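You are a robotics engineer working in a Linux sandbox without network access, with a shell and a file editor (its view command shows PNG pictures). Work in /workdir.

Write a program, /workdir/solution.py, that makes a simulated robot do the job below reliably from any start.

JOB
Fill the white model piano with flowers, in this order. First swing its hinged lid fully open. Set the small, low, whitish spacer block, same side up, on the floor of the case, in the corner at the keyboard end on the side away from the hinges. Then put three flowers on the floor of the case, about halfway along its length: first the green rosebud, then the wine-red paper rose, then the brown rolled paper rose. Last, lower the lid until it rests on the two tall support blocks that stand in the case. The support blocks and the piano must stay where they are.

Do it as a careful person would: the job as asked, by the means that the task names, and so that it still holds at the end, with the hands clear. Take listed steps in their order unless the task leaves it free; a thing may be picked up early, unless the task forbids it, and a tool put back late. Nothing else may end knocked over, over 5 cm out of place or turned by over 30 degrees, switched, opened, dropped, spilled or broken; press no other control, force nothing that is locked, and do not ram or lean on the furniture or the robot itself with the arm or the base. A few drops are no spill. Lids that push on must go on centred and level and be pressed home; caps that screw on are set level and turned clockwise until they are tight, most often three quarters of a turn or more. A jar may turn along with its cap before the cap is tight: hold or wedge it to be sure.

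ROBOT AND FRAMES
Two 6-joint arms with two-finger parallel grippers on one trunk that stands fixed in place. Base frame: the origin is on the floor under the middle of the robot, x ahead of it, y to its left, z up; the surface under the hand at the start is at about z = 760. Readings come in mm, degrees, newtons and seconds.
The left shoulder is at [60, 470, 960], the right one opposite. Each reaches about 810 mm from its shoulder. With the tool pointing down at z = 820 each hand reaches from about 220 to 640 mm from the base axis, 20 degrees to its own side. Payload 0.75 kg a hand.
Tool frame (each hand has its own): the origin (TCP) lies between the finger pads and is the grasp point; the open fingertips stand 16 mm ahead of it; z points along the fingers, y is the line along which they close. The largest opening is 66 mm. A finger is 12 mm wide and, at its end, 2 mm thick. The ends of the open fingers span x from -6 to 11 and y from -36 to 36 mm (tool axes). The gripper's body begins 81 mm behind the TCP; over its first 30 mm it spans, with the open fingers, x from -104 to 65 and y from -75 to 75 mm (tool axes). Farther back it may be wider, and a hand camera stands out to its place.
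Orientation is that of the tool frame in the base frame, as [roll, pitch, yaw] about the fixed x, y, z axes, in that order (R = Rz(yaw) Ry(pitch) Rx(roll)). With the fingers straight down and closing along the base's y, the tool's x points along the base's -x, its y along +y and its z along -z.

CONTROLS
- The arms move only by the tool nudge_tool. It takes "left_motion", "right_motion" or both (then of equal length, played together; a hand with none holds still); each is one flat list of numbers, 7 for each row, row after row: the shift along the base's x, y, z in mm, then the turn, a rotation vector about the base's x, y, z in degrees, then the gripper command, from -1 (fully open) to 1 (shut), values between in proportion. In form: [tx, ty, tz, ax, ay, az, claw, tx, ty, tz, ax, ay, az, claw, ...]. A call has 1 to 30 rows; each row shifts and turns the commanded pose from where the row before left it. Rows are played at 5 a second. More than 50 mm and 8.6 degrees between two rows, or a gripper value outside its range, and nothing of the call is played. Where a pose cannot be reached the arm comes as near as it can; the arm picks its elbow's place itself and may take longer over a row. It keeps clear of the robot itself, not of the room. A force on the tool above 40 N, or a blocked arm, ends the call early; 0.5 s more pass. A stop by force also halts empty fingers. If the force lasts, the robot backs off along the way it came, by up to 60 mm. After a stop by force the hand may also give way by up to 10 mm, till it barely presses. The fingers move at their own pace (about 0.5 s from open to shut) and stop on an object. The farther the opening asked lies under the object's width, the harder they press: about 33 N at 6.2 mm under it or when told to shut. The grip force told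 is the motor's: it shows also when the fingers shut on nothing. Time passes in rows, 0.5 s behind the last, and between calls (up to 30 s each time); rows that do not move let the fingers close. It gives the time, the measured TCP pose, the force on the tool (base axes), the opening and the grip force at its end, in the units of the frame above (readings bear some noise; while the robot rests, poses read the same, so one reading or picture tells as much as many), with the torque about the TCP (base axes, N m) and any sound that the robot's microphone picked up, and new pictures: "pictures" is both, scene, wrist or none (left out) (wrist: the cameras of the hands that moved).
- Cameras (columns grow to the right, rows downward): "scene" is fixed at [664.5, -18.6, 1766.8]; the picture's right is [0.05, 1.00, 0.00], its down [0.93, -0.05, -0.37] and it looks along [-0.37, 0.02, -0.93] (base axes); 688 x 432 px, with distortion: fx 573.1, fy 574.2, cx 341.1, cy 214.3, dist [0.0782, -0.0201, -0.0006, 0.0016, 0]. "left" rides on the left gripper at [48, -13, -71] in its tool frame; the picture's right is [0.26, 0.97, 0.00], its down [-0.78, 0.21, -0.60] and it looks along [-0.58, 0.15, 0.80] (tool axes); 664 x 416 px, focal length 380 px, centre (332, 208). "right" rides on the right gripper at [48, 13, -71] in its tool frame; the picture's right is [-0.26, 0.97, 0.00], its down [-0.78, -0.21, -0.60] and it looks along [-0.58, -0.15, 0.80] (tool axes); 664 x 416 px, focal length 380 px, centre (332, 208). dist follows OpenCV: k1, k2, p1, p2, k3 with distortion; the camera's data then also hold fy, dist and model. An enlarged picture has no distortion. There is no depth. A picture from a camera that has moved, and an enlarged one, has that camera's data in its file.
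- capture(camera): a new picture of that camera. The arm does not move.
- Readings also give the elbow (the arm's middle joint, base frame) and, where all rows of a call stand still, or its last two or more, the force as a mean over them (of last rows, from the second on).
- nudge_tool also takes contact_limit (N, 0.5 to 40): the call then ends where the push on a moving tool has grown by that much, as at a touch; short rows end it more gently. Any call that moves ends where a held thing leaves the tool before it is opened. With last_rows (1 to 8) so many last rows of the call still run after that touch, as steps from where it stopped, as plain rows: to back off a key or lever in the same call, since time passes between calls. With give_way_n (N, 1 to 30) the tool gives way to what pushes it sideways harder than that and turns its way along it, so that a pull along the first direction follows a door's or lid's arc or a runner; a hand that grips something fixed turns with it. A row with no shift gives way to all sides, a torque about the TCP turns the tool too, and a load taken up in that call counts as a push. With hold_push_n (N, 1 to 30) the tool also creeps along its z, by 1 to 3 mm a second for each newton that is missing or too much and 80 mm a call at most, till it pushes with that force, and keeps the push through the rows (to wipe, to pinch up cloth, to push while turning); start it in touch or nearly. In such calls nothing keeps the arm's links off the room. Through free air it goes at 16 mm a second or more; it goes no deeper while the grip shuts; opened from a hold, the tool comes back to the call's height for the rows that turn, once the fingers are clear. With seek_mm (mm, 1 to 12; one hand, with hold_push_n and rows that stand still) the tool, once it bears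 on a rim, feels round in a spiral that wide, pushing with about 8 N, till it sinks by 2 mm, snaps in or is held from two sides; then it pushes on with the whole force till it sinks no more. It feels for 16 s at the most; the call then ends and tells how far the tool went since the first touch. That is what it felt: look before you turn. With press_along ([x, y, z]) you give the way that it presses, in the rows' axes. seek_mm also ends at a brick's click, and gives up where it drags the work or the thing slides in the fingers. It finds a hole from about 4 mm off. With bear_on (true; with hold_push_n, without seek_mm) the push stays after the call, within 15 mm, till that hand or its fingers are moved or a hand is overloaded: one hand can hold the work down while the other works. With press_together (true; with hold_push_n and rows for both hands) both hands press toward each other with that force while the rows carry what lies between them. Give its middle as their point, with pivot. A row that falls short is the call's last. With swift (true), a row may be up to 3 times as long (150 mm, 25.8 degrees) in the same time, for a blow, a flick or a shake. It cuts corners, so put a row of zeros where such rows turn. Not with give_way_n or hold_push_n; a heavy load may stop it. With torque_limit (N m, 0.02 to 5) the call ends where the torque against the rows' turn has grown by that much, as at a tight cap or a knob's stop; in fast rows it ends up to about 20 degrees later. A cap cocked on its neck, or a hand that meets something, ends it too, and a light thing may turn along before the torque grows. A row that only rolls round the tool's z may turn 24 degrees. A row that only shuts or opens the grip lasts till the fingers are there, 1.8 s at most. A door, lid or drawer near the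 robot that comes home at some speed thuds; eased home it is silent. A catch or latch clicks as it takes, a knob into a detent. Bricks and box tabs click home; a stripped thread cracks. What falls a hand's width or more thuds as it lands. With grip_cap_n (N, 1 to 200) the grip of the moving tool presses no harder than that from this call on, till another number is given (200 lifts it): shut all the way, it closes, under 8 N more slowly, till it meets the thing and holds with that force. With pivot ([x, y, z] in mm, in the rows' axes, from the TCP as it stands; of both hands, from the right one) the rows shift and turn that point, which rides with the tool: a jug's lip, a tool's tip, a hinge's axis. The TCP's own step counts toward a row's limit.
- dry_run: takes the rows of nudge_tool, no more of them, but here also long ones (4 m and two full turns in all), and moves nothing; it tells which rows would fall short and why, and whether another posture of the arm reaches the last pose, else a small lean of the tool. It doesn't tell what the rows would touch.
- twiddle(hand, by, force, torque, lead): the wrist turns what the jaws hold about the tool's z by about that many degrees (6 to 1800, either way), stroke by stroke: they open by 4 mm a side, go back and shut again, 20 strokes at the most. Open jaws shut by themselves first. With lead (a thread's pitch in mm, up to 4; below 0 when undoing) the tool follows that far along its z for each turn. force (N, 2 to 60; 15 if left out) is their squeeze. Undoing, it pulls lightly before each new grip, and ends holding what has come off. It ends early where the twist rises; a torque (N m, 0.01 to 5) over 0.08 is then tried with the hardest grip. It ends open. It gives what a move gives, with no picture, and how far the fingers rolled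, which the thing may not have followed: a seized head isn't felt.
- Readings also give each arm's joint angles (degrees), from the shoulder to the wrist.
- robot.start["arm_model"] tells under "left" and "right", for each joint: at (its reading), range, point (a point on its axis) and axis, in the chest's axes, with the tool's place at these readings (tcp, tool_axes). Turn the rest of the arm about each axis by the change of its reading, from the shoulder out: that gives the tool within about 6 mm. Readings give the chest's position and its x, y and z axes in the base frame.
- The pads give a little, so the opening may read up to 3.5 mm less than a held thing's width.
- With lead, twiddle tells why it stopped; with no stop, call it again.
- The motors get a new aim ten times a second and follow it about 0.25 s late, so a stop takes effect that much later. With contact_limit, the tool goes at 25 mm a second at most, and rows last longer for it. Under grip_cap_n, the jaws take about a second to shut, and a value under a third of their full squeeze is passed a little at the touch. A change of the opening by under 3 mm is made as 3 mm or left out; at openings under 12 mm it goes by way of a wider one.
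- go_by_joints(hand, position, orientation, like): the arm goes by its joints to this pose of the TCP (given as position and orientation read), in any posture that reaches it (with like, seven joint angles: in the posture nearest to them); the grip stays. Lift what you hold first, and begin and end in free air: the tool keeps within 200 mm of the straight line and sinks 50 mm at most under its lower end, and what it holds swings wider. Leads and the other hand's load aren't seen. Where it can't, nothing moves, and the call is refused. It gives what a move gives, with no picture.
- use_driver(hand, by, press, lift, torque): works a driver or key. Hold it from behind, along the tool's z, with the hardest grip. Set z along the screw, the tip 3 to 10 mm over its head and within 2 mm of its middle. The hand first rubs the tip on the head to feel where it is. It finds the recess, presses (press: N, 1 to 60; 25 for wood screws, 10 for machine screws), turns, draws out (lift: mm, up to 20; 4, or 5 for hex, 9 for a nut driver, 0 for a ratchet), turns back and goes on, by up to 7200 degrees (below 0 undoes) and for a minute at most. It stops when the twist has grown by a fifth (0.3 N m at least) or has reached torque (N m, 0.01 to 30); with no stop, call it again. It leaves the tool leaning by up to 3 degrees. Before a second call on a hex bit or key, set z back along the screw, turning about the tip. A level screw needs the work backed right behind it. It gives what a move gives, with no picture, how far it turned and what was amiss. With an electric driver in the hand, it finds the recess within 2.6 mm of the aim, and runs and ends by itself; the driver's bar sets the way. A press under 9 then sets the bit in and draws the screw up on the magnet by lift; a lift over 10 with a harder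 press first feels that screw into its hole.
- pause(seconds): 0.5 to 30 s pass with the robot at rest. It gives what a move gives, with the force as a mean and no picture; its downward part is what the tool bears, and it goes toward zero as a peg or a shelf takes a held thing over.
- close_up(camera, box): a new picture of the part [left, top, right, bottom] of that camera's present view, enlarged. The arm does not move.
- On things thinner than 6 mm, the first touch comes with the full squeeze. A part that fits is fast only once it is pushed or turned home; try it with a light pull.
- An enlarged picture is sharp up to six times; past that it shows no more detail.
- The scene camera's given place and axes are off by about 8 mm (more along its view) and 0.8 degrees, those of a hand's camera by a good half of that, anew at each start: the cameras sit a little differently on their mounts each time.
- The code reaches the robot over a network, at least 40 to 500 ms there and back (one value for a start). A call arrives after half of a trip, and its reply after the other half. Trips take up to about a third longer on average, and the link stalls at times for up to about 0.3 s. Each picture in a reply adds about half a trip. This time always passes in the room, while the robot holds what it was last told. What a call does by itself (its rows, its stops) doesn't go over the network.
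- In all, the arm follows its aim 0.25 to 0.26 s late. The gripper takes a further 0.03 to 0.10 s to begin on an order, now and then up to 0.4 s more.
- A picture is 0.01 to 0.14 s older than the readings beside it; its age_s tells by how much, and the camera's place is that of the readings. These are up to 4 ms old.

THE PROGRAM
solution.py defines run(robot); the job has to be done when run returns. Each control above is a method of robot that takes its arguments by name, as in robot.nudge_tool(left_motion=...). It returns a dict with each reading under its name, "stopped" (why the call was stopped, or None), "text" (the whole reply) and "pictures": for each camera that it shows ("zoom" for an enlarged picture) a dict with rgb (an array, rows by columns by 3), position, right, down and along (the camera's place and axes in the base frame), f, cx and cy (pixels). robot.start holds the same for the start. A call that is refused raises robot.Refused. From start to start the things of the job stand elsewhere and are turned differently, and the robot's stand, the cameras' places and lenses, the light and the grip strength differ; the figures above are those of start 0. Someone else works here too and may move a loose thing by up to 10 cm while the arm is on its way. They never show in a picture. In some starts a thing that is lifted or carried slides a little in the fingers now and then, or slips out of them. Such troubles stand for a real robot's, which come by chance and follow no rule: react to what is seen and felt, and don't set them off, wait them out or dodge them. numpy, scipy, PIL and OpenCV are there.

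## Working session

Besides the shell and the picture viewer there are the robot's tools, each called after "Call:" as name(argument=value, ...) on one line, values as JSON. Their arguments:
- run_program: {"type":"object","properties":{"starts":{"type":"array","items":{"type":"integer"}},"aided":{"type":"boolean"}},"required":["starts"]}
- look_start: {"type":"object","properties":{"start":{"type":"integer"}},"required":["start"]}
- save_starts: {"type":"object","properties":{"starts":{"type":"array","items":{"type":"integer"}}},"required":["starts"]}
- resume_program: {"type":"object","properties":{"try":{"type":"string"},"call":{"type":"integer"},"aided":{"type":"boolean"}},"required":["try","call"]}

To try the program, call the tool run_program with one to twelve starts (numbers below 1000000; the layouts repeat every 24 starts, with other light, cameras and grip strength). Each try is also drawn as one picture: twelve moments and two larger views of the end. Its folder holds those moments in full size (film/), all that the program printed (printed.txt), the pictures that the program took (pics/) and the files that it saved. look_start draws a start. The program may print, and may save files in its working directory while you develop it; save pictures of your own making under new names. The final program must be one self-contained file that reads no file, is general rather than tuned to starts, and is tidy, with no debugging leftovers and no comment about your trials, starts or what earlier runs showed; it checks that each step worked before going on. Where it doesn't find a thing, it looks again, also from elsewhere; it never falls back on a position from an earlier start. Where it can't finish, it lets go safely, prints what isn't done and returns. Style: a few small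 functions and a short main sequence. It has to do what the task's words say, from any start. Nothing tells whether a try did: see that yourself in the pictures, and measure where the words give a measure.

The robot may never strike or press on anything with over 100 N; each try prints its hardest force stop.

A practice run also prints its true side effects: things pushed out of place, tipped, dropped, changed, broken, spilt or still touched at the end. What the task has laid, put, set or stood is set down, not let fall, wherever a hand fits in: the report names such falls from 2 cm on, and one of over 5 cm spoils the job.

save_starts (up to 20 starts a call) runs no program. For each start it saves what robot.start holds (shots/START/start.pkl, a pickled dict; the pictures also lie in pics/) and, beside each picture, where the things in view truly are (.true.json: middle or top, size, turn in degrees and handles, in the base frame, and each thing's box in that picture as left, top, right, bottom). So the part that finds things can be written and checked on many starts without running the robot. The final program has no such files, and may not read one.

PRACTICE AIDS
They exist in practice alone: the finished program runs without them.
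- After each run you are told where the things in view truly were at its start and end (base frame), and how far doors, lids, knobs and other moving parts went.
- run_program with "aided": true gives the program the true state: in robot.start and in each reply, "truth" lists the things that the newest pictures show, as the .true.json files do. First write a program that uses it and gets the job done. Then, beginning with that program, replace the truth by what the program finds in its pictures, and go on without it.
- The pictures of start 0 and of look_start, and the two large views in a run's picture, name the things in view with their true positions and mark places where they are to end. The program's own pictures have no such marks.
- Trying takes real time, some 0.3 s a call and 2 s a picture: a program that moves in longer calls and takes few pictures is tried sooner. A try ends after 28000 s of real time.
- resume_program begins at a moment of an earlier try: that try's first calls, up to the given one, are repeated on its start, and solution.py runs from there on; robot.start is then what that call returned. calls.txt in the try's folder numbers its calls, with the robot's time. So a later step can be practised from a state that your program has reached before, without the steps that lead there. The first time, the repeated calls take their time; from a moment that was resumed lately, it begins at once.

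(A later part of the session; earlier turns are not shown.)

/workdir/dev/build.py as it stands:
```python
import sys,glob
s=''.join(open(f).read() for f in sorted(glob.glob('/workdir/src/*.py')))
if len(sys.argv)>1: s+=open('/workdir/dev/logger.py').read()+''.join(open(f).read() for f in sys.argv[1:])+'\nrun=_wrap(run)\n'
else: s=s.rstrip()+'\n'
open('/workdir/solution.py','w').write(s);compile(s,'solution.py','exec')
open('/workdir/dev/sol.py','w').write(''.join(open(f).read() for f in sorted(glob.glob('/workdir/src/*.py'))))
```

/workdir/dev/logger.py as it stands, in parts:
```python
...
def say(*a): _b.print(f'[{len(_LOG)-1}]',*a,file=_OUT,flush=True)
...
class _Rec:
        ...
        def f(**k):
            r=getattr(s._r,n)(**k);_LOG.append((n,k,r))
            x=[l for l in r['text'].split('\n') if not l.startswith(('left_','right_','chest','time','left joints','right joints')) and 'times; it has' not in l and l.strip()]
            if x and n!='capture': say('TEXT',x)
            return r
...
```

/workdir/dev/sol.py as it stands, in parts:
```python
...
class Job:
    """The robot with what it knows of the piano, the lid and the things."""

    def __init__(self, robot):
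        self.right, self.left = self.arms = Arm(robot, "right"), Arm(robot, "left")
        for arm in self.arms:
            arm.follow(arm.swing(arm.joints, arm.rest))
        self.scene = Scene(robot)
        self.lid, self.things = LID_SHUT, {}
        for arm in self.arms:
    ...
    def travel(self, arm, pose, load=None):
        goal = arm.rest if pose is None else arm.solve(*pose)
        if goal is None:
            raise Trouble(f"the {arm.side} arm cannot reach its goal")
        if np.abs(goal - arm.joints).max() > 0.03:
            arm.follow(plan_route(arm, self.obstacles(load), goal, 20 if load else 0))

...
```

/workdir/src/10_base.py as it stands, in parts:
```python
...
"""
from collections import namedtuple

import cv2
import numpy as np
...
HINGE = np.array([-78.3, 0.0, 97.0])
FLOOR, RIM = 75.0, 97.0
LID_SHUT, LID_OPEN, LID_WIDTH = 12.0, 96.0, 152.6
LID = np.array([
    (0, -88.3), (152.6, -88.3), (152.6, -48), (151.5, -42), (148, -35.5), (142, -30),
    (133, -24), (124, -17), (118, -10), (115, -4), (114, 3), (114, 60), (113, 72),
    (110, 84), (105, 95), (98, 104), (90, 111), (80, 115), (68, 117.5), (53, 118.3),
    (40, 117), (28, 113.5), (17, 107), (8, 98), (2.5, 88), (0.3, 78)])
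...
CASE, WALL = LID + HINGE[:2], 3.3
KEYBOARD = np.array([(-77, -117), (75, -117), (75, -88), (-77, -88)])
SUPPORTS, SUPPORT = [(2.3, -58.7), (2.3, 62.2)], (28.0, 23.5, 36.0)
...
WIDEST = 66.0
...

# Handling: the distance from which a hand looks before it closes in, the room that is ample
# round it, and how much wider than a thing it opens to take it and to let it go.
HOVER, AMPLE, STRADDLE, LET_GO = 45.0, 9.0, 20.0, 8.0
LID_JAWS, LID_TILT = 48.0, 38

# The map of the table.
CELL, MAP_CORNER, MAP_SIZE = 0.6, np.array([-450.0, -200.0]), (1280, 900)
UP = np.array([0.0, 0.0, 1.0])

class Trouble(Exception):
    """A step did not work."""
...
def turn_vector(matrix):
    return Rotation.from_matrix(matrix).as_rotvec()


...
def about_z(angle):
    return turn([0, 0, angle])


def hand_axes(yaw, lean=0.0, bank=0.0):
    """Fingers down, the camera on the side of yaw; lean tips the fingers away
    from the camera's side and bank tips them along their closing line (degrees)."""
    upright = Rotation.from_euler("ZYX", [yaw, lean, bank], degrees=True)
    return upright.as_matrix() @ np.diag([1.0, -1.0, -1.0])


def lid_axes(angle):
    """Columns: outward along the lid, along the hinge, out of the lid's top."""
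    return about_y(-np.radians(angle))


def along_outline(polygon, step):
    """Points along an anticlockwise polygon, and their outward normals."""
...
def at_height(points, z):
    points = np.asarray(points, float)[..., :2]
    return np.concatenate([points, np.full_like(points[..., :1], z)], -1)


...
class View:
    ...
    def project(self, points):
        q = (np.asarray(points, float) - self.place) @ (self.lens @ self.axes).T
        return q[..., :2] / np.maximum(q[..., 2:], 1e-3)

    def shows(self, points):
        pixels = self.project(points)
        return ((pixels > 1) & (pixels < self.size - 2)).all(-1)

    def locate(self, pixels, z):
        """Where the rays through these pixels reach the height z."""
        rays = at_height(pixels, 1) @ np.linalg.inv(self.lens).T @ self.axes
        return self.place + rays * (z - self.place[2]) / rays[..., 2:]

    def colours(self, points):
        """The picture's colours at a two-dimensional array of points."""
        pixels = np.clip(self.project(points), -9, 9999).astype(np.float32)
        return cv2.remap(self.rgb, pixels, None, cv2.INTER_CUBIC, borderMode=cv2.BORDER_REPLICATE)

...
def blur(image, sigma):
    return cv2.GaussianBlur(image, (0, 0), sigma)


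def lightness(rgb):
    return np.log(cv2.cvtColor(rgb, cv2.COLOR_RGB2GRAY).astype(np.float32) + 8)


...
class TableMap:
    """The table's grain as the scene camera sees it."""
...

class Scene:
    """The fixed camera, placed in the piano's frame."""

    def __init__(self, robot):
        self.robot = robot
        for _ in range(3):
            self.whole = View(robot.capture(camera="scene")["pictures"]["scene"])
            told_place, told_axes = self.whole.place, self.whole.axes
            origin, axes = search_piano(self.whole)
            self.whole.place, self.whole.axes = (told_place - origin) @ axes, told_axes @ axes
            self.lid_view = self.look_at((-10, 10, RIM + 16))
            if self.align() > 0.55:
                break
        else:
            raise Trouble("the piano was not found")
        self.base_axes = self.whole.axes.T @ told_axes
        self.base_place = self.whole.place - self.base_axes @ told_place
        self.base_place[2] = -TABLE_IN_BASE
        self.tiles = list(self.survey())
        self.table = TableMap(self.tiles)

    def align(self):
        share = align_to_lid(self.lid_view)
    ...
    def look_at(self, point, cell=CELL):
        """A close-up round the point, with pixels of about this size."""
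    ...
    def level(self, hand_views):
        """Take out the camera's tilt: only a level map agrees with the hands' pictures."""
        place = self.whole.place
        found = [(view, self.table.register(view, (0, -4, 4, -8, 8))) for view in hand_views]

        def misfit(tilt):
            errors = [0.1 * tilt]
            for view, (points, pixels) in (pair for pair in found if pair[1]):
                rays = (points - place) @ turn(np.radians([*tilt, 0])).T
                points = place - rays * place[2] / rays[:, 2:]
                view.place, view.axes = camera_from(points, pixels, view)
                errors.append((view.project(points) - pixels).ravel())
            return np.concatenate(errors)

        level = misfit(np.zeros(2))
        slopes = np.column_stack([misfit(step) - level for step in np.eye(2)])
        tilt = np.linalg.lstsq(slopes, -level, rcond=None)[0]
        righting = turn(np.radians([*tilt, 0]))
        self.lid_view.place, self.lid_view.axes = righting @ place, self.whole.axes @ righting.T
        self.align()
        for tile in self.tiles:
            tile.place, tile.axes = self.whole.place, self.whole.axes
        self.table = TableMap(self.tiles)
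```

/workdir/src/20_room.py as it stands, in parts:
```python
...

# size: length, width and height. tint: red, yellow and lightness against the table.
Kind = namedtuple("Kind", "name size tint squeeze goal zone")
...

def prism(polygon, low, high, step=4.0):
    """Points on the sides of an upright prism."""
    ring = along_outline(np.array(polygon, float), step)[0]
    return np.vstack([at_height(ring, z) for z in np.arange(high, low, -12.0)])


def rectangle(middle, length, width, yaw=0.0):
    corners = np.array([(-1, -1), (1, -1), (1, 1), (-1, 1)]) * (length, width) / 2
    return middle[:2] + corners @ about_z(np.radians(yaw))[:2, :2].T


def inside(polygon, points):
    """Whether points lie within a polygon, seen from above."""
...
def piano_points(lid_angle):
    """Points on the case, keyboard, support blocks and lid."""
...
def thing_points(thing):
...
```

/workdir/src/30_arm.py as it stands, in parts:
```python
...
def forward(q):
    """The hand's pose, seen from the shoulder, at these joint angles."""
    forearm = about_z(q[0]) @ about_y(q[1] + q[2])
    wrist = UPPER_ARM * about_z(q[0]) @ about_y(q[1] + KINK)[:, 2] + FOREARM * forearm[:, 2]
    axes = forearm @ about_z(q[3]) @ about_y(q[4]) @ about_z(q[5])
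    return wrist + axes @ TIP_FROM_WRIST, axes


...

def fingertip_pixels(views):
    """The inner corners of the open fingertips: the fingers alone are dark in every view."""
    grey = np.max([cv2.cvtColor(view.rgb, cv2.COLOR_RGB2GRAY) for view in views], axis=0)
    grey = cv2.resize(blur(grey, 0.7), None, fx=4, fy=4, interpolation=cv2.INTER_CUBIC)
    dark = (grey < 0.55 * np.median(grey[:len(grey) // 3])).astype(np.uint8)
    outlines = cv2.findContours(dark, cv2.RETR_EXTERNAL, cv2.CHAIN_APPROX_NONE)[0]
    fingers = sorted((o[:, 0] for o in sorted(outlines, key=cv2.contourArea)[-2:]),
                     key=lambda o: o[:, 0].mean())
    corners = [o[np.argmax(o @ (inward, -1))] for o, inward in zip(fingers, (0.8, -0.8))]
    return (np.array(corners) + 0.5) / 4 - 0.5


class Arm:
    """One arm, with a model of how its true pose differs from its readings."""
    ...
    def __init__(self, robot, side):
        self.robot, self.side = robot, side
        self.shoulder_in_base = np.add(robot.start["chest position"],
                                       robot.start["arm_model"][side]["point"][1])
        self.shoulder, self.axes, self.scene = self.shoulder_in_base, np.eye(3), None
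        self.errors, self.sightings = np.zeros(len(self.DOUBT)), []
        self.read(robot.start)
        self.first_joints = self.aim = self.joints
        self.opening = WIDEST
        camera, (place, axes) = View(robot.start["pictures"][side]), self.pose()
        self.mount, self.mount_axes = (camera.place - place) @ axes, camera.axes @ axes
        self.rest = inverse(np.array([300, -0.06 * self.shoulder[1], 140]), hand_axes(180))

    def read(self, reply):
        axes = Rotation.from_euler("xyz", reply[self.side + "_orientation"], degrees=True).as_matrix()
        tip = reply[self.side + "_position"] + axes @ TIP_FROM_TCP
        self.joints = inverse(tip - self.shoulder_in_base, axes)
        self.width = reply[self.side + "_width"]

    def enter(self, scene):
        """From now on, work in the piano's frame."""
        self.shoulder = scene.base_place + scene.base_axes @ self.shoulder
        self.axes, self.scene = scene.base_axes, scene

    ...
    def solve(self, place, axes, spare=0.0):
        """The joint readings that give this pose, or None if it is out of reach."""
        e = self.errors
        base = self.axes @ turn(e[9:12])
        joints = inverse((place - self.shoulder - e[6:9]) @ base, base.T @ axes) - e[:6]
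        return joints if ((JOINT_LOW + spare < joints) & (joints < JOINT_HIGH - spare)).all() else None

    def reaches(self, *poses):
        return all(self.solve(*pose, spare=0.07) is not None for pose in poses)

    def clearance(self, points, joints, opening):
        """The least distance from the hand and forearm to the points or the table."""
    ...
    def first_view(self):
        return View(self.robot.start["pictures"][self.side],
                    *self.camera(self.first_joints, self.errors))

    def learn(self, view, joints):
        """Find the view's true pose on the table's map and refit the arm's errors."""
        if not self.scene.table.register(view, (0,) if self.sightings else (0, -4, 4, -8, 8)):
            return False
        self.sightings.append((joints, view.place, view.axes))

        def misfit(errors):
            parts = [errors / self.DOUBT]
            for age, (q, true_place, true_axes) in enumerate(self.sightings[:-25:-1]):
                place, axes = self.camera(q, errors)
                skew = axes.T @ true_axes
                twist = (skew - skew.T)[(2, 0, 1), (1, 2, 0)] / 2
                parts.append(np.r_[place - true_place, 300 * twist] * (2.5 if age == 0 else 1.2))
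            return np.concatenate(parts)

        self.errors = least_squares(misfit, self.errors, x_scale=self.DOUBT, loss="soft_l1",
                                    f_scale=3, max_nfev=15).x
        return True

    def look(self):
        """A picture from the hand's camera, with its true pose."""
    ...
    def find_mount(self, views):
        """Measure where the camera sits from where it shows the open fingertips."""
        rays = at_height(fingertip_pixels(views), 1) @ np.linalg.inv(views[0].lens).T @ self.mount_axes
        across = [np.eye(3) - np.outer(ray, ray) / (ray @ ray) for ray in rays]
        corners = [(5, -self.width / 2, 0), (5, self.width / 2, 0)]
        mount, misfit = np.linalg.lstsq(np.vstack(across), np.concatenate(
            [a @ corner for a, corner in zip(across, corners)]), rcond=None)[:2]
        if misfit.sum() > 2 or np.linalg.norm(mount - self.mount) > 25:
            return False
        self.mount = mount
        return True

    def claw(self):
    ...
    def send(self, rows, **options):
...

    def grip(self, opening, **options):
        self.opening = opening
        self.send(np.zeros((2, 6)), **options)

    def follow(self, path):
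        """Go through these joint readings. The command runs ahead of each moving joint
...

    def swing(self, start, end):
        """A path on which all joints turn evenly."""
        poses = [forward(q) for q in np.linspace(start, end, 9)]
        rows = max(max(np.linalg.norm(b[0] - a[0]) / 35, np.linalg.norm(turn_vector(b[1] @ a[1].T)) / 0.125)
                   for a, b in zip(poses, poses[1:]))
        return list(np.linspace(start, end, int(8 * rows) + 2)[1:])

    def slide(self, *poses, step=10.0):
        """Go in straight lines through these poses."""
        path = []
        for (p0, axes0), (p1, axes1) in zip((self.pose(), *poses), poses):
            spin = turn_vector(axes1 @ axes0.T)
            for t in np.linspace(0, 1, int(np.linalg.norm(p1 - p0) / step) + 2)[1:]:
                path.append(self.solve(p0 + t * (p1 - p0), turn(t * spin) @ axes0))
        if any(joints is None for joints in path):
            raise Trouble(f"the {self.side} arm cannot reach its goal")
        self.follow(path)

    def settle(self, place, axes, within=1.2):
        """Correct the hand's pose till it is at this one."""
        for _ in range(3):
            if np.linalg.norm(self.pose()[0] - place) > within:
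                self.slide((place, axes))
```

```bash
cd /workdir && python3 - <<'E'
p='/workdir/src/10_base.py';s=open(p).read()
s=s.replace('from collections import namedtuple\n','from collections import namedtuple\nfrom functools import partial\n')
a=s.index('# Handling:');b=s.index('UP = np')
s=s[:a]+'''# Handling: the distance from which a hand looks before it closes in, the room that is
# ample round it, and the opening and least tilt with which it swings the lid.
HOVER, AMPLE, LID_JAWS, LID_TILT = 45.0, 9.0, 52.0, 38

# The maps of the table: a fine one of its grain and a coarse one of its top.
CELL, MAP_CORNER, MAP_SIZE = 0.6, np.array([-450.0, -240.0]), (1280, 960)
TOP_CELL, TOP_CORNER, TOP_SIZE = 3.0, np.array([-480.0, -345.0]), (300, 240)
'''+s[b:]
s=s.replace('''        self.table = TableMap(self.tiles)

    def align(self):''','''        self.table, self.top = TableMap(self.tiles), TableTop(self.whole)

    def align(self):''')
s=s.replace('''            tile.place, tile.axes = self.whole.place, self.whole.axes
        self.table = TableMap(self.tiles)''','''            tile.place, tile.axes = self.whole.place, self.whole.axes
        self.table, self.top = TableMap(self.tiles), TableTop(self.whole)''')
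s=s.replace('''class Scene:''','''class TableTop:
    """Where the table's top is and where it is bare, by its colour in the scene camera's view."""

    def __init__(self, view):
        grid = at_height(TOP_CORNER + TOP_CELL * np.indices(TOP_SIZE).T, 0)
        tint, shown = tints(view.colours(grid), 0.8), in_sight(view, grid, LID_SHUT)
        tint -= np.median(tint[shown & (np.linalg.norm(grid, axis=2) < 160)], axis=0)
        other = (np.abs(tint[..., :2].sum(2)) > 0.17) | (np.abs(tint[..., 2]) > 0.8)
        bare = cv2.medianBlur((~(shown & other)).astype(np.uint8), 3)
        self.rooms = TOP_CELL * cv2.distanceTransform(bare, cv2.DIST_L2, 5)
        self.mask = cv2.morphologyEx(bare, cv2.MORPH_CLOSE,
                                     cv2.getStructuringElement(cv2.MORPH_ELLIPSE, (25, 25))) > 0

    @staticmethod
    def cells(points):
        cells = np.clip(np.round((points[..., :2] - TOP_CORNER) / TOP_CELL), 0, np.subtract(TOP_SIZE, 1))
        return cells[..., 1].astype(int), cells[..., 0].astype(int)

    def holds(self, points):
        return self.mask[self.cells(points)]

    def bare_round(self, points):
        return self.rooms[self.cells(points)]


class Scene:''')
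open(p,'w').write(s)

p='/workdir/src/20_room.py';s=open(p).read()
a=s.index('# size: length');b=s.index('def prism')
s=s[:a]+'''# size: length, width and height. hue: redness and yellowness against the ground.
# squeeze: the grip's force. parting: how much the fingers open to let go. goal: where it goes.
Kind = namedtuple("Kind", "name size hue squeeze parting goal")
SPACER = Kind("spacer block", (28, 23.5, 16), None, 12, 7, (41, -55))
BUD = Kind("green rosebud", (26, 26, 26), (0.0, 0.28), 5, 12, (-39, -22))
RED = Kind("wine-red paper rose", (39, 29, 28), (0.25, 0.06), 5, 15, (-31, 22))
ROLLED = Kind("rolled paper rose", (24, 24, 15), (0.08, 0.23), 5, 9, (-8, -8))
KINDS = (SPACER, BUD, RED, ROLLED)

# Where a thing's middle may end: in the case's corner, or halfway along it.
CORNER, HALFWAY = ((31, -74), (58, -45)), ((-66, -35), (2, 41))

# foot: the point under its middle. yaw: the direction of its length, in degrees.
Thing = namedtuple("Thing", "kind foot yaw")


def in_place(thing):
    low, high = CORNER if thing.kind is SPACER else HALFWAY
    return thing.foot[2] == FLOOR and (low < thing.foot[:2]).all() and (thing.foot[:2] < high).all()


'''+s[b:]
open(p,'w').write(s)

p='/workdir/src/30_arm.py';s=open(p).read()
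s=s.replace('self.opening = WIDEST\n','self.opening, self.load, self.calibrated = WIDEST, None, False\n')
s=s.replace('''    def grip(self, opening, **options):
        self.opening = opening
        self.send(np.zeros((2, 6)), **options)''','''    def grip(self, opening, force=200):
        self.opening = opening
        self.send(np.zeros((2 if opening else 5, 6)), grip_cap_n=force)''')
s=s.replace('''    def settle(self, place, axes, within=1.2):
        """Correct the hand's pose till it is at this one."""
        for _ in range(3):
            if np.linalg.norm(self.pose()[0] - place) > within:
                self.slide((place, axes))''','''    def settle(self, pose, within):
        """Correct the hand's pose till it is at this one."""
        for _ in range(3):
            if np.linalg.norm(self.pose()[0] - pose[0]) > within:
                self.slide(pose)''')
open(p,'w').write(s)
E
cat > src/25_sight.py <<'E'
# ---------------------------------------------------------------- seeing things

def in_sight(view, points, lid_angle):
    """Whether the view shows these points, over the table or in the case, past the piano."""
    rays, shown = view.place - points, view.shows(points)

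    def at_level(z):
        return points + rays * (z - points[..., 2:]) / rays[..., 2:]

    if points[..., 2].mean() >= FLOOR:
        shown &= inside(CASE, points) & inside(CASE, at_level(RIM))
        for middle in SUPPORTS:
            shown &= ~inside(rectangle(middle, *SUPPORT[:2]), at_level(FLOOR + SUPPORT[2]))
    else:
        for outline, z in ((CASE, RIM), (CASE, FLOOR), (CASE, 50), (KEYBOARD, FLOOR), (KEYBOARD, 50)):
            if view.place[2] > z + 5:
                shown &= ~inside(outline * 1.03, at_level(z))
    eye, spots = (view.place - HINGE) @ lid_axes(lid_angle), (points - HINGE) @ lid_axes(lid_angle)
    share = spots[..., 2:] / (spots[..., 2:] - eye[2])
    return shown & ~(inside(LID, spots + share * (eye - spots)) & (spots[..., 2] * eye[2] < 0))


def tints(rgb, sigma=1.5):
    """Redness, yellowness and lightness."""
    red, green, blue = cv2.split(np.log(blur(rgb.astype(np.float32), sigma) + 8))
    return np.dstack([red - green, green - blue, green])


def square_grid(half):
    return np.mgrid[-half:half + 1, -half:half + 1].T


def flower_scores(tint, shown, hue):
    """How much each pixel has of the hue, and how like a round patch of it its surroundings are."""
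    radii = np.linalg.norm(square_grid(22), axis=2)
    disc, ring = radii <= 12, (radii > 16) & (radii < 22)
    share = shown * np.clip(tint[..., :2] @ hue / (hue @ hue) * 3 - 0.6, 0, 1)
    mean = cv2.filter2D(tint * shown[..., None], -1, disc / disc.sum())
    off_hue = np.arctan2(mean[..., 1], mean[..., 0]) - np.arctan2(hue[1], hue[0])
    roundness = cv2.filter2D(share, -1, disc / disc.sum() - 1.5 * ring / ring.sum())
    return share, roundness * np.exp(-(off_hue / 0.27) ** 4)


def find_flower(view, kind, foot, reach, visible):
    """What is most like the flower within reach of foot: (likeness, Thing)."""
    middle = foot + UP * kind.size[2] / 2
    for span in (reach, 8):
        offsets = square_grid(span + 22)
        facing = Rotation.align_vectors([view.place - middle], [UP])[0].as_matrix()
        grid = middle + offsets @ facing[:, :2].T
        level = view.locate(view.project(grid), middle[2])
        shown = visible(level)
        if shown.sum() < 600:
            return 0.0, None
        tint = tints(view.colours(grid))
        tint -= np.median(tint[shown & (tint[..., 2] > np.percentile(tint[shown, 2], 70) - 0.7)], axis=0)
        share, score = flower_scores(tint, shown, np.array(kind.hue))
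        score *= np.abs(offsets).max(2) <= span
        body = (np.linalg.norm(offsets - offsets.reshape(-1, 2)[score.argmax()], axis=2) < 20) & (share > 0.5)
        if score.max() < 0.15 or body.sum() < 100:
            return 0.0, None
        moments = cv2.moments(cv2.convexHull(level[body][:, :2].astype(np.float32)))
        middle = np.array([moments["m10"] / moments["m00"], moments["m01"] / moments["m00"], middle[2]])
    yaw = np.degrees(np.arctan2(2 * moments["mu11"], moments["mu20"] - moments["mu02"])) / 2
    return score.max(), Thing(kind, at_height(middle, foot[2]), yaw)


def rectangle_scores(light, a, b):
    """How sharp the edges of a rectangle with these half sides are round each pixel, and how smooth it is within."""
    down, across = np.abs(np.gradient(blur(light, 0.8)))
    ends, sides = cv2.blur(across, (1, 2 * b - 5)), cv2.blur(down, (2 * a - 5, 1))
    edges = np.roll(ends, a, 1) * np.roll(ends, -a, 1) * np.roll(sides, b, 0) * np.roll(sides, -b, 0)
    return np.abs(edges) ** 0.25 / (10 * cv2.blur(across + down, (2 * a - 7, 2 * b - 7)) + 0.1)


def find_block(view, kind, foot, reach, visible):
    """What is most like the block's top within reach of foot: (likeness, Thing)."""
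    (length, width, height), yaw = kind.size, 0
    for cell, span, twists in ((1.0, reach, np.r_[0:180:6]), (0.5, 3, np.r_[-6:7:1.5, 84:97:1.5])):
        shown, options = visible(foot + at_height(square_grid(span), height)), []
        if not shown.any():
            return 0.0, None
        offsets = at_height(cell * square_grid(round((1.42 * span + 18) / cell)), height)
        for angle in yaw + twists:
            grid = foot + offsets @ about_z(np.radians(angle)).T
            score = rectangle_scores(lightness(view.colours(grid)), round(length / 2 / cell), round(width / 2 / cell))
            cells = np.clip(np.round(grid - foot).astype(int) + span + 1, 0, 2 * span + 2)
            score *= np.pad(shown, 1)[cells[..., 1], cells[..., 0]]
            options.append((score.max(), grid.reshape(-1, 3)[score.argmax()], angle))
        likeness, top, yaw = max(options, key=lambda option: option[0])
        foot = at_height(top, foot[2])
    return likeness, Thing(kind, foot, yaw)


def lid_angle_in(view, expected):
    """The angle at which the lid's outline lies best on the edges in the view."""
    slopes = np.dstack(np.gradient(blur(lightness(view.rgb), 1.2))[::-1])
    outline, normals = along_outline(LID, 2)
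    free, quarter = outline[:, 0] > 40, np.array([[0, 1], [-1, 0]])
    outline, onward = outline[free], (outline + normals @ quarter)[free]

    def fit(angle, face):
        points, nexts = (HINGE + at_height(p, face) @ lid_axes(angle).T for p in (outline, onward))
        shown = view.shows(points)
        pixels = view.project(points[shown])
        across = (view.project(nexts[shown]) - pixels) @ quarter
        columns, rows = np.round(pixels).astype(int).T
        return np.sqrt(np.abs((slopes[rows, columns] * across).sum(1)) / np.linalg.norm(across, axis=1)).sum()

    return max(np.arange(LID_SHUT - 1, LID_OPEN + 1.6, 0.25),
               key=lambda angle: (fit(angle, 0) + fit(angle, 3)) * (1.2 if abs(angle - expected) < 2 else 1))


E
cat > src/40_plan.py <<'E'
# ---------------------------------------------------------------- planning

# A way to hold a thing at a foot: the hand's yaw, lean and opening, its pose and the room round it.
Hold = namedtuple("Hold", "foot yaw lean opening pose room")


def best(options):
    """Of (merit, option) pairs, the option with the most merit; None if there is none."""
    return max(options, key=lambda pair: pair[0], default=(0, None))[1]


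def raised(pose, height):
    return pose[0] + height * UP, pose[1]


def drawn_back(pose, distance):
    return pose[0] - distance * pose[1][:, 2], pose[1]


def holding(kind, foot, yaw, lean):
    """The hand's pose when it holds a thing that stands at this foot."""
    axes, middle = hand_axes(yaw, lean), kind.size[2] / 2
    tips = 3.5 + 0.22 * middle + 3 * abs(np.sin(np.radians(lean)))
    return foot + middle * UP + axes[:, 2] * (middle - tips) / -axes[2, 2], axes


def room_beside(points, foot):
    around = points[(points[:, 2] > foot[2]) & (points[:, 2] < foot[2] + RIM)]
    return np.linalg.norm((around - foot)[:, :2], axis=1).min()


def goal_feet(kind):
    steps = sorted(4 * square_grid(1).reshape(-1, 2), key=np.linalg.norm)
    return at_height(np.add(kind.goal, steps), FLOOR)


def best_grasp(arm, points, thing, lean, straddle):
    """The best way to take a thing with this lean, the fingers wider than it by straddle; or None."""
    (length, width, _), options = thing.kind.size, []
    for twist in range(0, 360, 90 if thing.kind is SPACER else 15):
        pose = holding(thing.kind, thing.foot, thing.yaw + twist, lean)
        if arm.reaches(pose, drawn_back(pose, HOVER), raised(pose, 20)):
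            joints = arm.solve(*pose)
            opening = width + (length - width) * np.sin(np.radians(twist)) ** 2 + straddle
            sides = thing.foot + np.outer((-35, 35), pose[1][:, 1])
            bare = thing.foot[2] > 0 or arm.scene.top.holds(sides).all()
            room = min(arm.clearance(points, joints, opening), 2 * AMPLE if bare else AMPLE / 2)
            options.append((room - 0.5 * opening * (room > 3) + 40 * (room > 3) - 0.5 * abs(joints[5]),
                            Hold(thing.foot, thing.yaw + twist, lean, opening, pose, room)))
    return best(options)


def best_release(arm, points, kind, feet, lean, opening):
    """The roomiest way to set a thing down at one of these feet, the first if it can; or None."""
    merit, choice = -np.inf, None
    for foot in feet:
        beside = min(room_beside(points, foot) - kind.size[0] / 2 + 2, AMPLE)
        detour = 0.15 * np.linalg.norm(foot - feet[0])
        square = kind is SPACER and foot[2] == FLOOR
        for yaw in (0, 5, -5) if square else sorted(range(-180, 180, 15), key=abs):
            pose = holding(kind, foot, yaw, lean)
            if beside - detour > merit and arm.reaches(pose, raised(pose, HOVER)):
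                room = min(beside, arm.clearance(points, arm.solve(*pose), opening))
                if room - detour > merit:
                    merit, choice = room - detour, Hold(foot, yaw, lean, opening, pose, room)
    return choice


def plan_grasp(arm, points, thing, feet):
    """The grasp from which the arm can best set the thing down upright at one of the feet; or None."""
    for straddle, least in ((20, 3), (10, -1)):
        options = []
        for lean in range(-35, 50, 5):
            grasp = best_grasp(arm, points, thing, lean, straddle)
            if grasp and grasp.room > least:
                release = best_release(arm, points, thing.kind, feet[:5], lean, grasp.opening - straddle + 7)
                if release and release.room > -2:
                    merit = np.log(grasp.room + 2) + 1.5 * np.log(release.room + 3) - (lean / 45) ** 2
                    options.append((merit, grasp))
        if options:
            return best(options)
    return None


def plan_route(arm, points, goal):
    """A path to the goal's joint angles on which the hand and its load stay clear."""
    def room(joints):
        load = np.linalg.norm(points - arm.pose(joints)[0], axis=1).min() - 20 if arm.load else np.inf
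        return min(arm.clearance(points, joints, max(arm.opening, arm.width)), load)

    def clear(joints, margin):
        place = arm.pose(joints)[0]
        needed = min(margin, *(gap - 3 + 0.1 * np.linalg.norm(place - end) for end, gap in ends))
        return room(joints) > needed and place[2] > min(30, *(end[2] - 5 for end, _ in ends))

    def detours(joints):
        place, axes = arm.pose(joints)
        homeward = at_height(arm.shoulder - place, 0) / np.linalg.norm(arm.shoulder - place)
        stops = [arm.solve(at_height(place, z) + back * homeward, axes)
                 for z in (65, 115, 165, 215, 290) if z > place[2] - 25 for back in (0, z / 2)]
        return [joints] + [stop for stop in stops if stop is not None]

    def length(stops):
        return (np.abs(np.diff(stops, axis=0)) * (6, 6, 4, 2, 2, 1)).sum()

    ends = [(arm.pose(joints)[0], room(joints)) for joints in (arm.joints, goal)]
    routes = sorted(((arm.joints, a, b, goal) for a in detours(arm.joints) for b in detours(goal)), key=length)
    for margin, extra in ((22, ()), (12, ()), (12, (arm.rest,))):
        for route in routes:
            stops = (*route[:2], *extra, *route[2:])
            path = [q for a, b in zip(stops, stops[1:]) if a is not b for q in swing(a, b)]
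            if all(clear(q, margin) for q in path):
                return path
    raise Trouble(f"the {arm.side} arm has no clear way")


def round_lid(top_tilt, angle, gap=0.0, out=0.0):
    """The pose in which the open fingers have the lid's edge between them: one fingertip
    lies by gap under the lid, and out draws the hand off along the lid."""
    tilt = np.interp(angle, (LID_SHUT, LID_OPEN), (LID_TILT, top_tilt))
    slant = np.radians(90 - tilt - angle)
    radius = LID_WIDTH - 13 + LID_JAWS * min(0, np.sin(slant))
    under = gap + 13 * max(0, np.tan(slant - 0.11))
    middle = (radius + out - LID_JAWS / 2 * np.sin(slant), -64, LID_JAWS / 2 * np.cos(slant) - under)
    return HINGE + lid_axes(angle) @ middle, hand_axes(-90, 0, -tilt)


def lid_poses(arm):
    """round_lid with the least tilt at which the arm reaches the open lid."""
    for tilt in range(LID_TILT, 64, 2):
        poses = partial(round_lid, tilt)
        if arm.reaches(poses(LID_OPEN), poses(LID_OPEN, 6, 25), drawn_back(poses(LID_OPEN, 6, 25), 25)):
            return poses
    raise Trouble("the lid is out of reach")


E
python3 - <<'E'
p='/workdir/src/30_arm.py';s=open(p).read()
a=s.index('    def swing(');b=s.index('    def slide(')
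s=s[:a]+s[b:]
s=s.replace('''def fingertip_pixels''','''def swing(start, end):
    """A path on which all joints turn evenly."""
    poses = [forward(q) for q in np.linspace(start, end, 9)]
    rows = max(max(np.linalg.norm(b[0] - a[0]) / 35, np.linalg.norm(turn_vector(b[1] @ a[1].T)) / 0.125)
               for a, b in zip(poses, poses[1:]))
    return list(np.linspace(start, end, int(8 * rows) + 2)[1:])


def fingertip_pixels''')
open(p,'w').write(s)
E
cat > src/60_job.py <<'E'
# ---------------------------------------------------------------- the job

# What a hand holds: its kind, the hand's lean, and how far off the planned grasp it closed.
Load = namedtuple("Load", "kind lean offset")


class Job:
    """The robot with what it knows of the piano, the lid and the things."""

    def __init__(self, robot):
        self.robot, self.scene = robot, None
        self.main, self.helper = self.arms = Arm(robot, "right"), Arm(robot, "left")
        self.lid, self.things, self.views = LID_SHUT, {}, []

    # ------------------------------------------------------------ moving

    def obstacles(self, but=()):
        stand = np.mgrid[190:191, -400:400:12, 835:891:18].reshape(3, -1).T
        return np.vstack([piano_points(self.lid), self.scene.base_place + stand @ self.scene.base_axes.T,
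                          *[thing_points(thing) for thing in self.things.values() if thing.kind not in but]])

    def travel(self, arm, pose):
        goal = arm.solve(*pose)
        if goal is None:
            raise Trouble(f"the {arm.side} arm cannot reach its goal")
        self.views = []
        arm.follow(plan_route(arm, self.obstacles(arm.load or ()), goal))

    def park(self, but=None):
        for arm in self.arms:
            if arm is not but and np.abs(arm.joints - arm.rest).max() > 0.1:
                self.travel(arm, arm.pose(arm.rest))

    def viewpoint(self, arm, spot, distance, twist=0):
        """A free pose from which the hand's camera shows the spot, or None."""
        yaw, points = np.degrees(np.arctan2(*(arm.shoulder - spot)[1::-1])) + twist, self.obstacles()
        for lean in (0, 15, 30, 45):
            pose = drawn_back((spot, hand_axes(yaw, lean)), distance)
            if arm.reaches(pose) and arm.clearance(points, arm.solve(*pose), WIDEST) > 25:
                return pose
        return None

    def use(self, arm):
        """Make way for this arm. The first time, look at the table from several poses,
        to learn the arm's errors and its camera's place."""
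        self.park(but=arm)
        if arm.calibrated:
            return
        views, spot = [arm.first_view()], np.array((165, 30, 0) if arm is self.main else (-200, -100, 0))
        arm.learn(views[0], arm.first_joints)
        for distance, twist in ((200, 0), (160, -45), (130, 40), (230, 70), (220, -70), (110, 0)):
            pose = self.viewpoint(arm, spot, distance, twist)
            if pose:
                self.travel(arm, pose)
                views.append(arm.look())
            if len(arm.sightings) >= 3 and arm.find_mount(views):
                arm.calibrated = True
                return
        raise Trouble(f"the {arm.side} hand does not find its own pose")

    # ------------------------------------------------------------ looking

    def survey(self):
        for arm in self.arms:
            arm.follow(swing(arm.joints, arm.rest))
        self.scene = Scene(self.robot)
        for arm in self.arms:
            arm.enter(self.scene)
        self.scene.level([arm.first_view() for arm in self.arms])
        self.helper, self.main = sorted(self.arms, key=lambda arm: arm.shoulder[0])
        self.views = list(self.scene.tiles)
        for kind in KINDS:
            self.look_for(kind, self.spots())

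    def spots(self):
        """Feet so close together that a look round each covers the table and the open case."""
        table = at_height(np.mgrid[-390:271:60, -210:211:60].reshape(2, -1).T, 0)
        case = at_height(np.mgrid[-45:76:60, -60:121:60].reshape(2, -1).T, FLOOR)
        return [*table[self.scene.top.holds(table * 0.85)], *(case if self.lid > 60 else ())]

    def match(self, view, kind, foot):
        """What is most like the thing near this foot: (likeness, Thing)."""
        def visible(points):
            over_ground = foot[2] > 0 or self.scene.top.holds(view.locate(view.project(points), 0))
            return in_sight(view, points, self.lid) & over_ground

        return (find_block if kind is SPACER else find_flower)(view, kind, foot, 32, visible)

    def scene_view(self, foot):
        """A close-up, taken since the arms last moved, with as much round the foot as the camera sees."""
        around = foot + at_height(45 * square_grid(1), 0)
        around = around[self.scene.whole.shows(around)]
        for view in self.views:
            if view.shows(around).all():
                return view
        self.views.append(self.scene.look_at(foot))
        return self.views[-1]

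    def look_for(self, kind, feet, least=0.4):
        """Look for a thing round these feet with the scene camera, and note where it is."""
        likeness, thing = max((self.match(self.scene_view(foot), kind, foot) for foot in feet),
                              key=lambda pair: pair[0])
        if likeness > least:
            self.things[kind] = thing
        return likeness > least

    def look_by_hand(self, kind):
        """Look for a thing with the hands' cameras, first where the scene camera cannot see."""
        last = self.things[kind].foot if kind in self.things else np.zeros(3)

        def effort(spot):
            hidden = 1 - in_sight(self.scene.whole, spot + at_height(20 * square_grid(1), 0), self.lid).mean()
            return np.linalg.norm(spot - last) - 200 * (0.2 < hidden)

        looked = []
        for spot in sorted(self.spots(), key=effort):
            arm = self.main if spot[0] > -60 or spot[2] else self.helper
            if all(np.linalg.norm(spot - other) > 70 for other in looked) and len(looked) < 12:
                pose = self.viewpoint(arm, spot, 130) or self.viewpoint(arm, spot, 200)
                if pose:
                    self.use(arm)
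                    arm.opening = WIDEST
                    self.travel(arm, pose)
                    looked.append(spot)
                    view = arm.look()
                    likeness, thing = max((self.match(view, kind, foot) for foot in self.spots()
                                           if np.linalg.norm(foot - spot) < 140), key=lambda pair: pair[0])
                    if likeness > 0.5:
                        self.things[kind] = thing
                        return True
        return False

    def find(self, kind):
        """Look where the things are now; for this one everywhere, if it is not where it was."""
        self.park()
        there = [thing.kind for thing in list(self.things.values()) if self.look_for(thing.kind, [thing.foot])]
        if not (kind in there or self.look_for(kind, self.spots()) or self.look_by_hand(kind)):
            raise Trouble(f"the {kind.name} was not found")
        return self.things[kind]

    # ------------------------------------------------------------ carrying

    def close_in(self, arm, kind, feet):
        """Bring the open hand before the thing and look at it from there. Returns the grasp."""
        for _ in range(3):
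            thing = self.things[kind]
            grasp = plan_grasp(arm, self.obstacles([kind]), thing, feet)
            if not grasp:
                raise Trouble(f"the {arm.side} hand has no room to take the {kind.name}")
            arm.opening = grasp.opening
            self.travel(arm, drawn_back(grasp.pose, HOVER))
            view = arm.look()
            likeness, seen = self.match(view, kind, thing.foot)
            if likeness < 0.35:
                break
            shift = seen.foot - thing.foot
            twist = (seen.yaw - thing.yaw + 45) % 90 - 45 if kind is SPACER else 0
            if np.linalg.norm(shift) < 8 and abs(twist) < 8:
                ray = (thing.foot - view.place) / np.linalg.norm(thing.foot - view.place)
                foot = thing.foot + at_height(shift - ray * (shift @ ray), 0)
                return grasp._replace(pose=holding(kind, foot, grasp.yaw + twist, grasp.lean))
            self.things[kind] = seen
        raise Trouble(f"the {kind.name} is not where it was")

    def take(self, arm, kind, feet):
        grasp = self.close_in(arm, kind, feet)
        arm.settle(drawn_back(grasp.pose, 28), 3)
        arm.slide(drawn_back(grasp.pose, 2), step=6)
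        arm.settle(grasp.pose, 2.2)
        arm.grip(0, kind.squeeze)
        offset = (arm.pose()[0] - grasp.pose[0]) @ grasp.pose[1] * (1, 0, 1)
        arm.load = Load(kind, grasp.lean, offset)
        check_load(arm)
        arm.slide(raised(grasp.pose, HOVER if grasp.foot[2] else 20), step=7)
        check_load(arm)

    def set_down(self, arm, feet):
        kind, lean, offset = arm.load
        points = self.obstacles([kind])
        release = best_release(arm, points, kind, feet, lean, arm.width + kind.parting)
        if not release or release.room < -4:
            raise Trouble(f"there is no room to set the {kind.name} down")
        axes = release.pose[1]
        pose = release.pose[0] + axes @ offset, axes
        for place in way_round(arm.pose()[0], pose[0]):
            if arm.reaches((place, axes)) and arm.clearance(points, arm.solve(place, axes), arm.width) > AMPLE:
                self.travel(arm, (place, axes))
                arm.look()
                check_load(arm)
        self.travel(arm, raised(pose, HOVER if release.foot[2] else 25))
        arm.settle(raised(pose, 30 if release.foot[2] else 15), 3)
        arm.slide(raised(pose, 6), step=6)
        arm.settle(raised(pose, 5), 2.5)
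        arm.slide(pose, step=3)
        check_load(arm)
        arm.grip(arm.width + kind.parting)
        arm.load, self.things[kind] = None, Thing(kind, release.foot, release.yaw)
        arm.slide(raised(pose, HOVER), step=7)

    def bare_feet(self, near, but):
        """Free places on the table, the nearest first."""
        feet, points = at_height(np.mgrid[-300:260:10, -200:150:5].reshape(2, -1).T, 0), self.obstacles([but])
        feet = feet[(self.scene.top.bare_round(feet) > 24) & ~inside(CASE, feet)]
        for foot in sorted(feet, key=lambda foot: np.linalg.norm(foot - near)):
            apart = [np.linalg.norm(thing.foot - foot) for thing in self.things.values() if thing.kind is not but]
            if room_beside(points, foot) > 29 and min(apart, default=99) > 55:
                yield foot

    def at_hand(self, thing):
        """Whether the main hand will have room for the thing when its turn comes."""
        points = np.vstack([self.obstacles(KINDS[:KINDS.index(thing.kind) + 1]), piano_points(LID_OPEN)])
        grasps = [best_grasp(self.main, points, thing, lean, 20) for lean in (20, 30)]
        return all(grasp and grasp.room > AMPLE for grasp in grasps)

    def bring_near(self, kind):
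        """Have the helping hand set a thing down on the table where the main hand reaches it."""
        arm, thing = self.helper, self.things[kind]
        self.use(arm)
        points = self.obstacles([kind])
        feet = (foot for foot in self.bare_feet(thing.foot, kind)
                if foot[0] > 0 and np.linalg.norm(foot - arm.shoulder) < 730 and self.at_hand(thing._replace(foot=foot)))
        for foot in islice(feet, 0, 60, 3):
            if plan_grasp(arm, points, thing, [foot]):
                self.take(arm, kind, [foot])
                self.set_down(arm, [foot])
                return
        raise Trouble(f"no hand reaches the {kind.name}")

    def gather(self):
        """While the lid is still down and out of the way, fetch what lies behind the piano."""
        for kind in KINDS:
            if self.find(kind).foot[0] < -10:
                self.bring_near(kind)

    def put(self, kind):
        thing, feet = self.find(kind), goal_feet(kind)
        if not plan_grasp(self.main, self.obstacles([kind]), thing, feet):
            if in_place(thing):
                return
            self.bring_near(kind)
            self.find(kind)
        self.use(self.main)
        self.take(self.main, kind, feet)
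        self.set_down(self.main, feet)
        if not in_place(self.find(kind)):
            raise Trouble(f"the {kind.name} is not in its place")

    # ------------------------------------------------------------ the lid

    def swing_lid(self, goal):
        arm = self.main
        self.use(arm)
        poses, expected = lid_poses(arm), self.lid
        arm.grip(LID_JAWS)
        self.travel(arm, drawn_back(poses(expected, 6, 25), 25))
        arm.slide(poses(expected, 6, 25))
        self.see_lid(arm.look(), expected, 5)
        arm.settle(poses(expected, 6, 25), 2.5)
        arm.slide(poses(expected, 6), step=7)
        self.guide_lid(expected, goal)

    def guide_lid(self, start, goal):
        """With the lid between the fingers, ease it to the goal, leave it there and check it."""
        arm, poses = self.main, lid_poses(self.main)
        end = min(goal, LID_OPEN - 1)
        pause = start + 0.75 * (end - start)
        arm.slide(*[poses(angle) for angle in np.linspace(start, pause, 28)])
        arm.look()
        arm.slide(*[poses(angle) for angle in np.linspace(pause, end, 14)[1:]])
        arm.slide(poses(goal, 6), poses(goal, 6, 25), step=5)
        view = arm.look()
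        arm.slide(drawn_back(poses(goal, 6, 25), 25))
        self.see_lid(view, goal, 2.5)

    def see_lid(self, view, expected, within):
        angle = lid_angle_in(view, expected)
        self.lid = expected if abs(angle - expected) <= within else float(np.clip(angle, LID_SHUT, LID_OPEN))
        if self.lid != expected:
            raise Trouble(f"the lid stands at {angle:.0f} degrees, not at {expected:.0f}")

    # ------------------------------------------------------------ troubles

    def free_hands(self):
        """After a trouble: lower the lid or set down what is held, and lift the open hands away."""
        for arm in self.arms if self.scene else ():
            place, axes = arm.pose()
            if arm.load and holds(arm):
                self.set_down(arm, list(islice(self.bare_feet(at_height(place, 0), arm.load.kind), 0, 200, 20)))
            elif arm.opening == LID_JAWS and np.linalg.norm((place - HINGE)[::2]) < LID_WIDTH - 10:
                poses = lid_poses(arm)
                self.guide_lid(best((-np.linalg.norm(poses(angle)[0] - place), angle)
                                    for angle in np.arange(LID_SHUT, LID_OPEN)), LID_SHUT)
            elif place[2] < 150:
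                if arm.load:
                    level = FLOOR if inside(CASE, place) else 0
                    self.things[arm.load.kind] = Thing(arm.load.kind, at_height(place, level), 0)
                    arm.grip(arm.width + 12)
                arm.load = None
                arm.slide(drawn_back((place, axes), 30))

    def attempt(self, step, tries=6):
        """Do a step, and again after each trouble. Returns whether it worked."""
        for action in [step] + [self.free_hands, step] * (tries - 1):
            try:
                action()
                if action is step:
                    return True
            except (Trouble, self.robot.Refused) as trouble:
                print("Trouble:", trouble)
        return False


def holds(arm):
    length, width, height = arm.load.kind.size
    return 0.5 * width < arm.width < length + 4


def check_load(arm):
    if not holds(arm):
        raise Trouble(f"the {arm.load.kind.name} is not in the {arm.side} hand")


def run(robot):
    job = Job(robot)
    steps = [("find the piano", job.survey),
             ("bring the things within reach", job.gather),
             ("open the lid", partial(job.swing_lid, LID_OPEN)),
             *[(f"set the {kind.name} in the case", partial(job.put, kind)) for kind in KINDS],
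             ("lower the lid", partial(job.swing_lid, LID_SHUT))]
    while steps and job.attempt(steps[0][1]):
        steps.pop(0)
    if steps:
        job.attempt(job.free_hands, 2)
        print("Not done:", "; ".join(name for name, _ in steps))
    if job.scene:
        job.attempt(job.park, 2)
E
sed -i 's/^from functools import partial/from functools import partial\nfrom itertools import islice/' src/10_base.py
python3 - <<'E'
p='/workdir/src/30_arm.py';s=open(p).read()
# refit separately so that a new mount takes effect at once
s=s.replace('''        self.sightings.append((joints, view.place, view.axes))

        def misfit(errors):''','''        self.sightings.append((joints, view.place, view.axes))
        self.refit()
        return True

    def refit(self):
        def misfit(errors):''')
s=s.replace('''                                    f_scale=3, max_nfev=15).x
        return True
''','''                                    f_scale=3, max_nfev=15).x
''')
s=s.replace('''        self.mount = mount
        return True''','''        self.mount = mount
        self.refit()
        return True''')
s=s.replace('self.shoulder = scene.base_place + scene.base_axes @ self.shoulder\n','self.shoulder = scene.base_place + scene.base_axes @ self.shoulder_in_base\n')
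open(p,'w').write(s)
E
cat > dev/trace.py <<'E'

# ---- dev trace
print=lambda *a:(_b.print(*a),say('PRINT',*a))
_N={SPACER:'low spacer block',BUD:'green rosebud',RED:'wine-red paper rose',ROLLED:'rolled paper rose'}
def _true(kind):
    for l in _LOG[::-1]:
        for t in l[2].get('truth') or []:
            if t['name']==_N[kind]:
                p=[t for t in _LOG[0][2]['truth'] if t['name']=='model piano'][0]
                return f"TRUE {(np.array(t['centre'])-[*p['centre'][:2],760])@about_z(np.radians(p['yaw']))} tilt {t['tilt']}"
    return ''
def _show(o):
    if isinstance(o,Kind): return o.name[:6]
    if isinstance(o,Thing): return f'{o.foot} {o.yaw:.0f} {_true(o.kind)}'
    if isinstance(o,Hold): return f'{o.foot} yaw {o.yaw:.0f} lean {o.lean} open {o.opening:.0f} room {o.room:.1f}'
    if isinstance(o,Arm): return o.side
    if isinstance(o,(float,np.floating)): return f'{o:.2f}'
    if isinstance(o,(bool,np.bool_,int)) or o is None: return str(o)
    if type(o) is tuple: return ' '.join(map(_show,o))
    return ''
def _trace(f,when=lambda:True):
    def g(*a,**k):
        t=_time.process_time();r=f(*a,**k)
        if when(): say(f.__name__,_show(a),'->',_show(r),f'({_time.process_time()-t:.0f}s)')
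        return r
    return g
import sys as _sys
_from=lambda *n:(lambda:_sys._getframe(2).f_code.co_name in n)
for _n in('find','look_by_hand','free_hands','survey','bring_near'): setattr(Job,_n,_trace(getattr(Job,_n)))
Job.match=_trace(Job.match,_from('close_in'));Arm.find_mount=_trace(Arm.find_mount)
plan_grasp=_trace(plan_grasp,_from('close_in'));best_release=_trace(best_release,_from('set_down'));lid_angle_in=_trace(lid_angle_in)
E
python3 dev/build.py dev/trace.py
```

```text
(no output)
```

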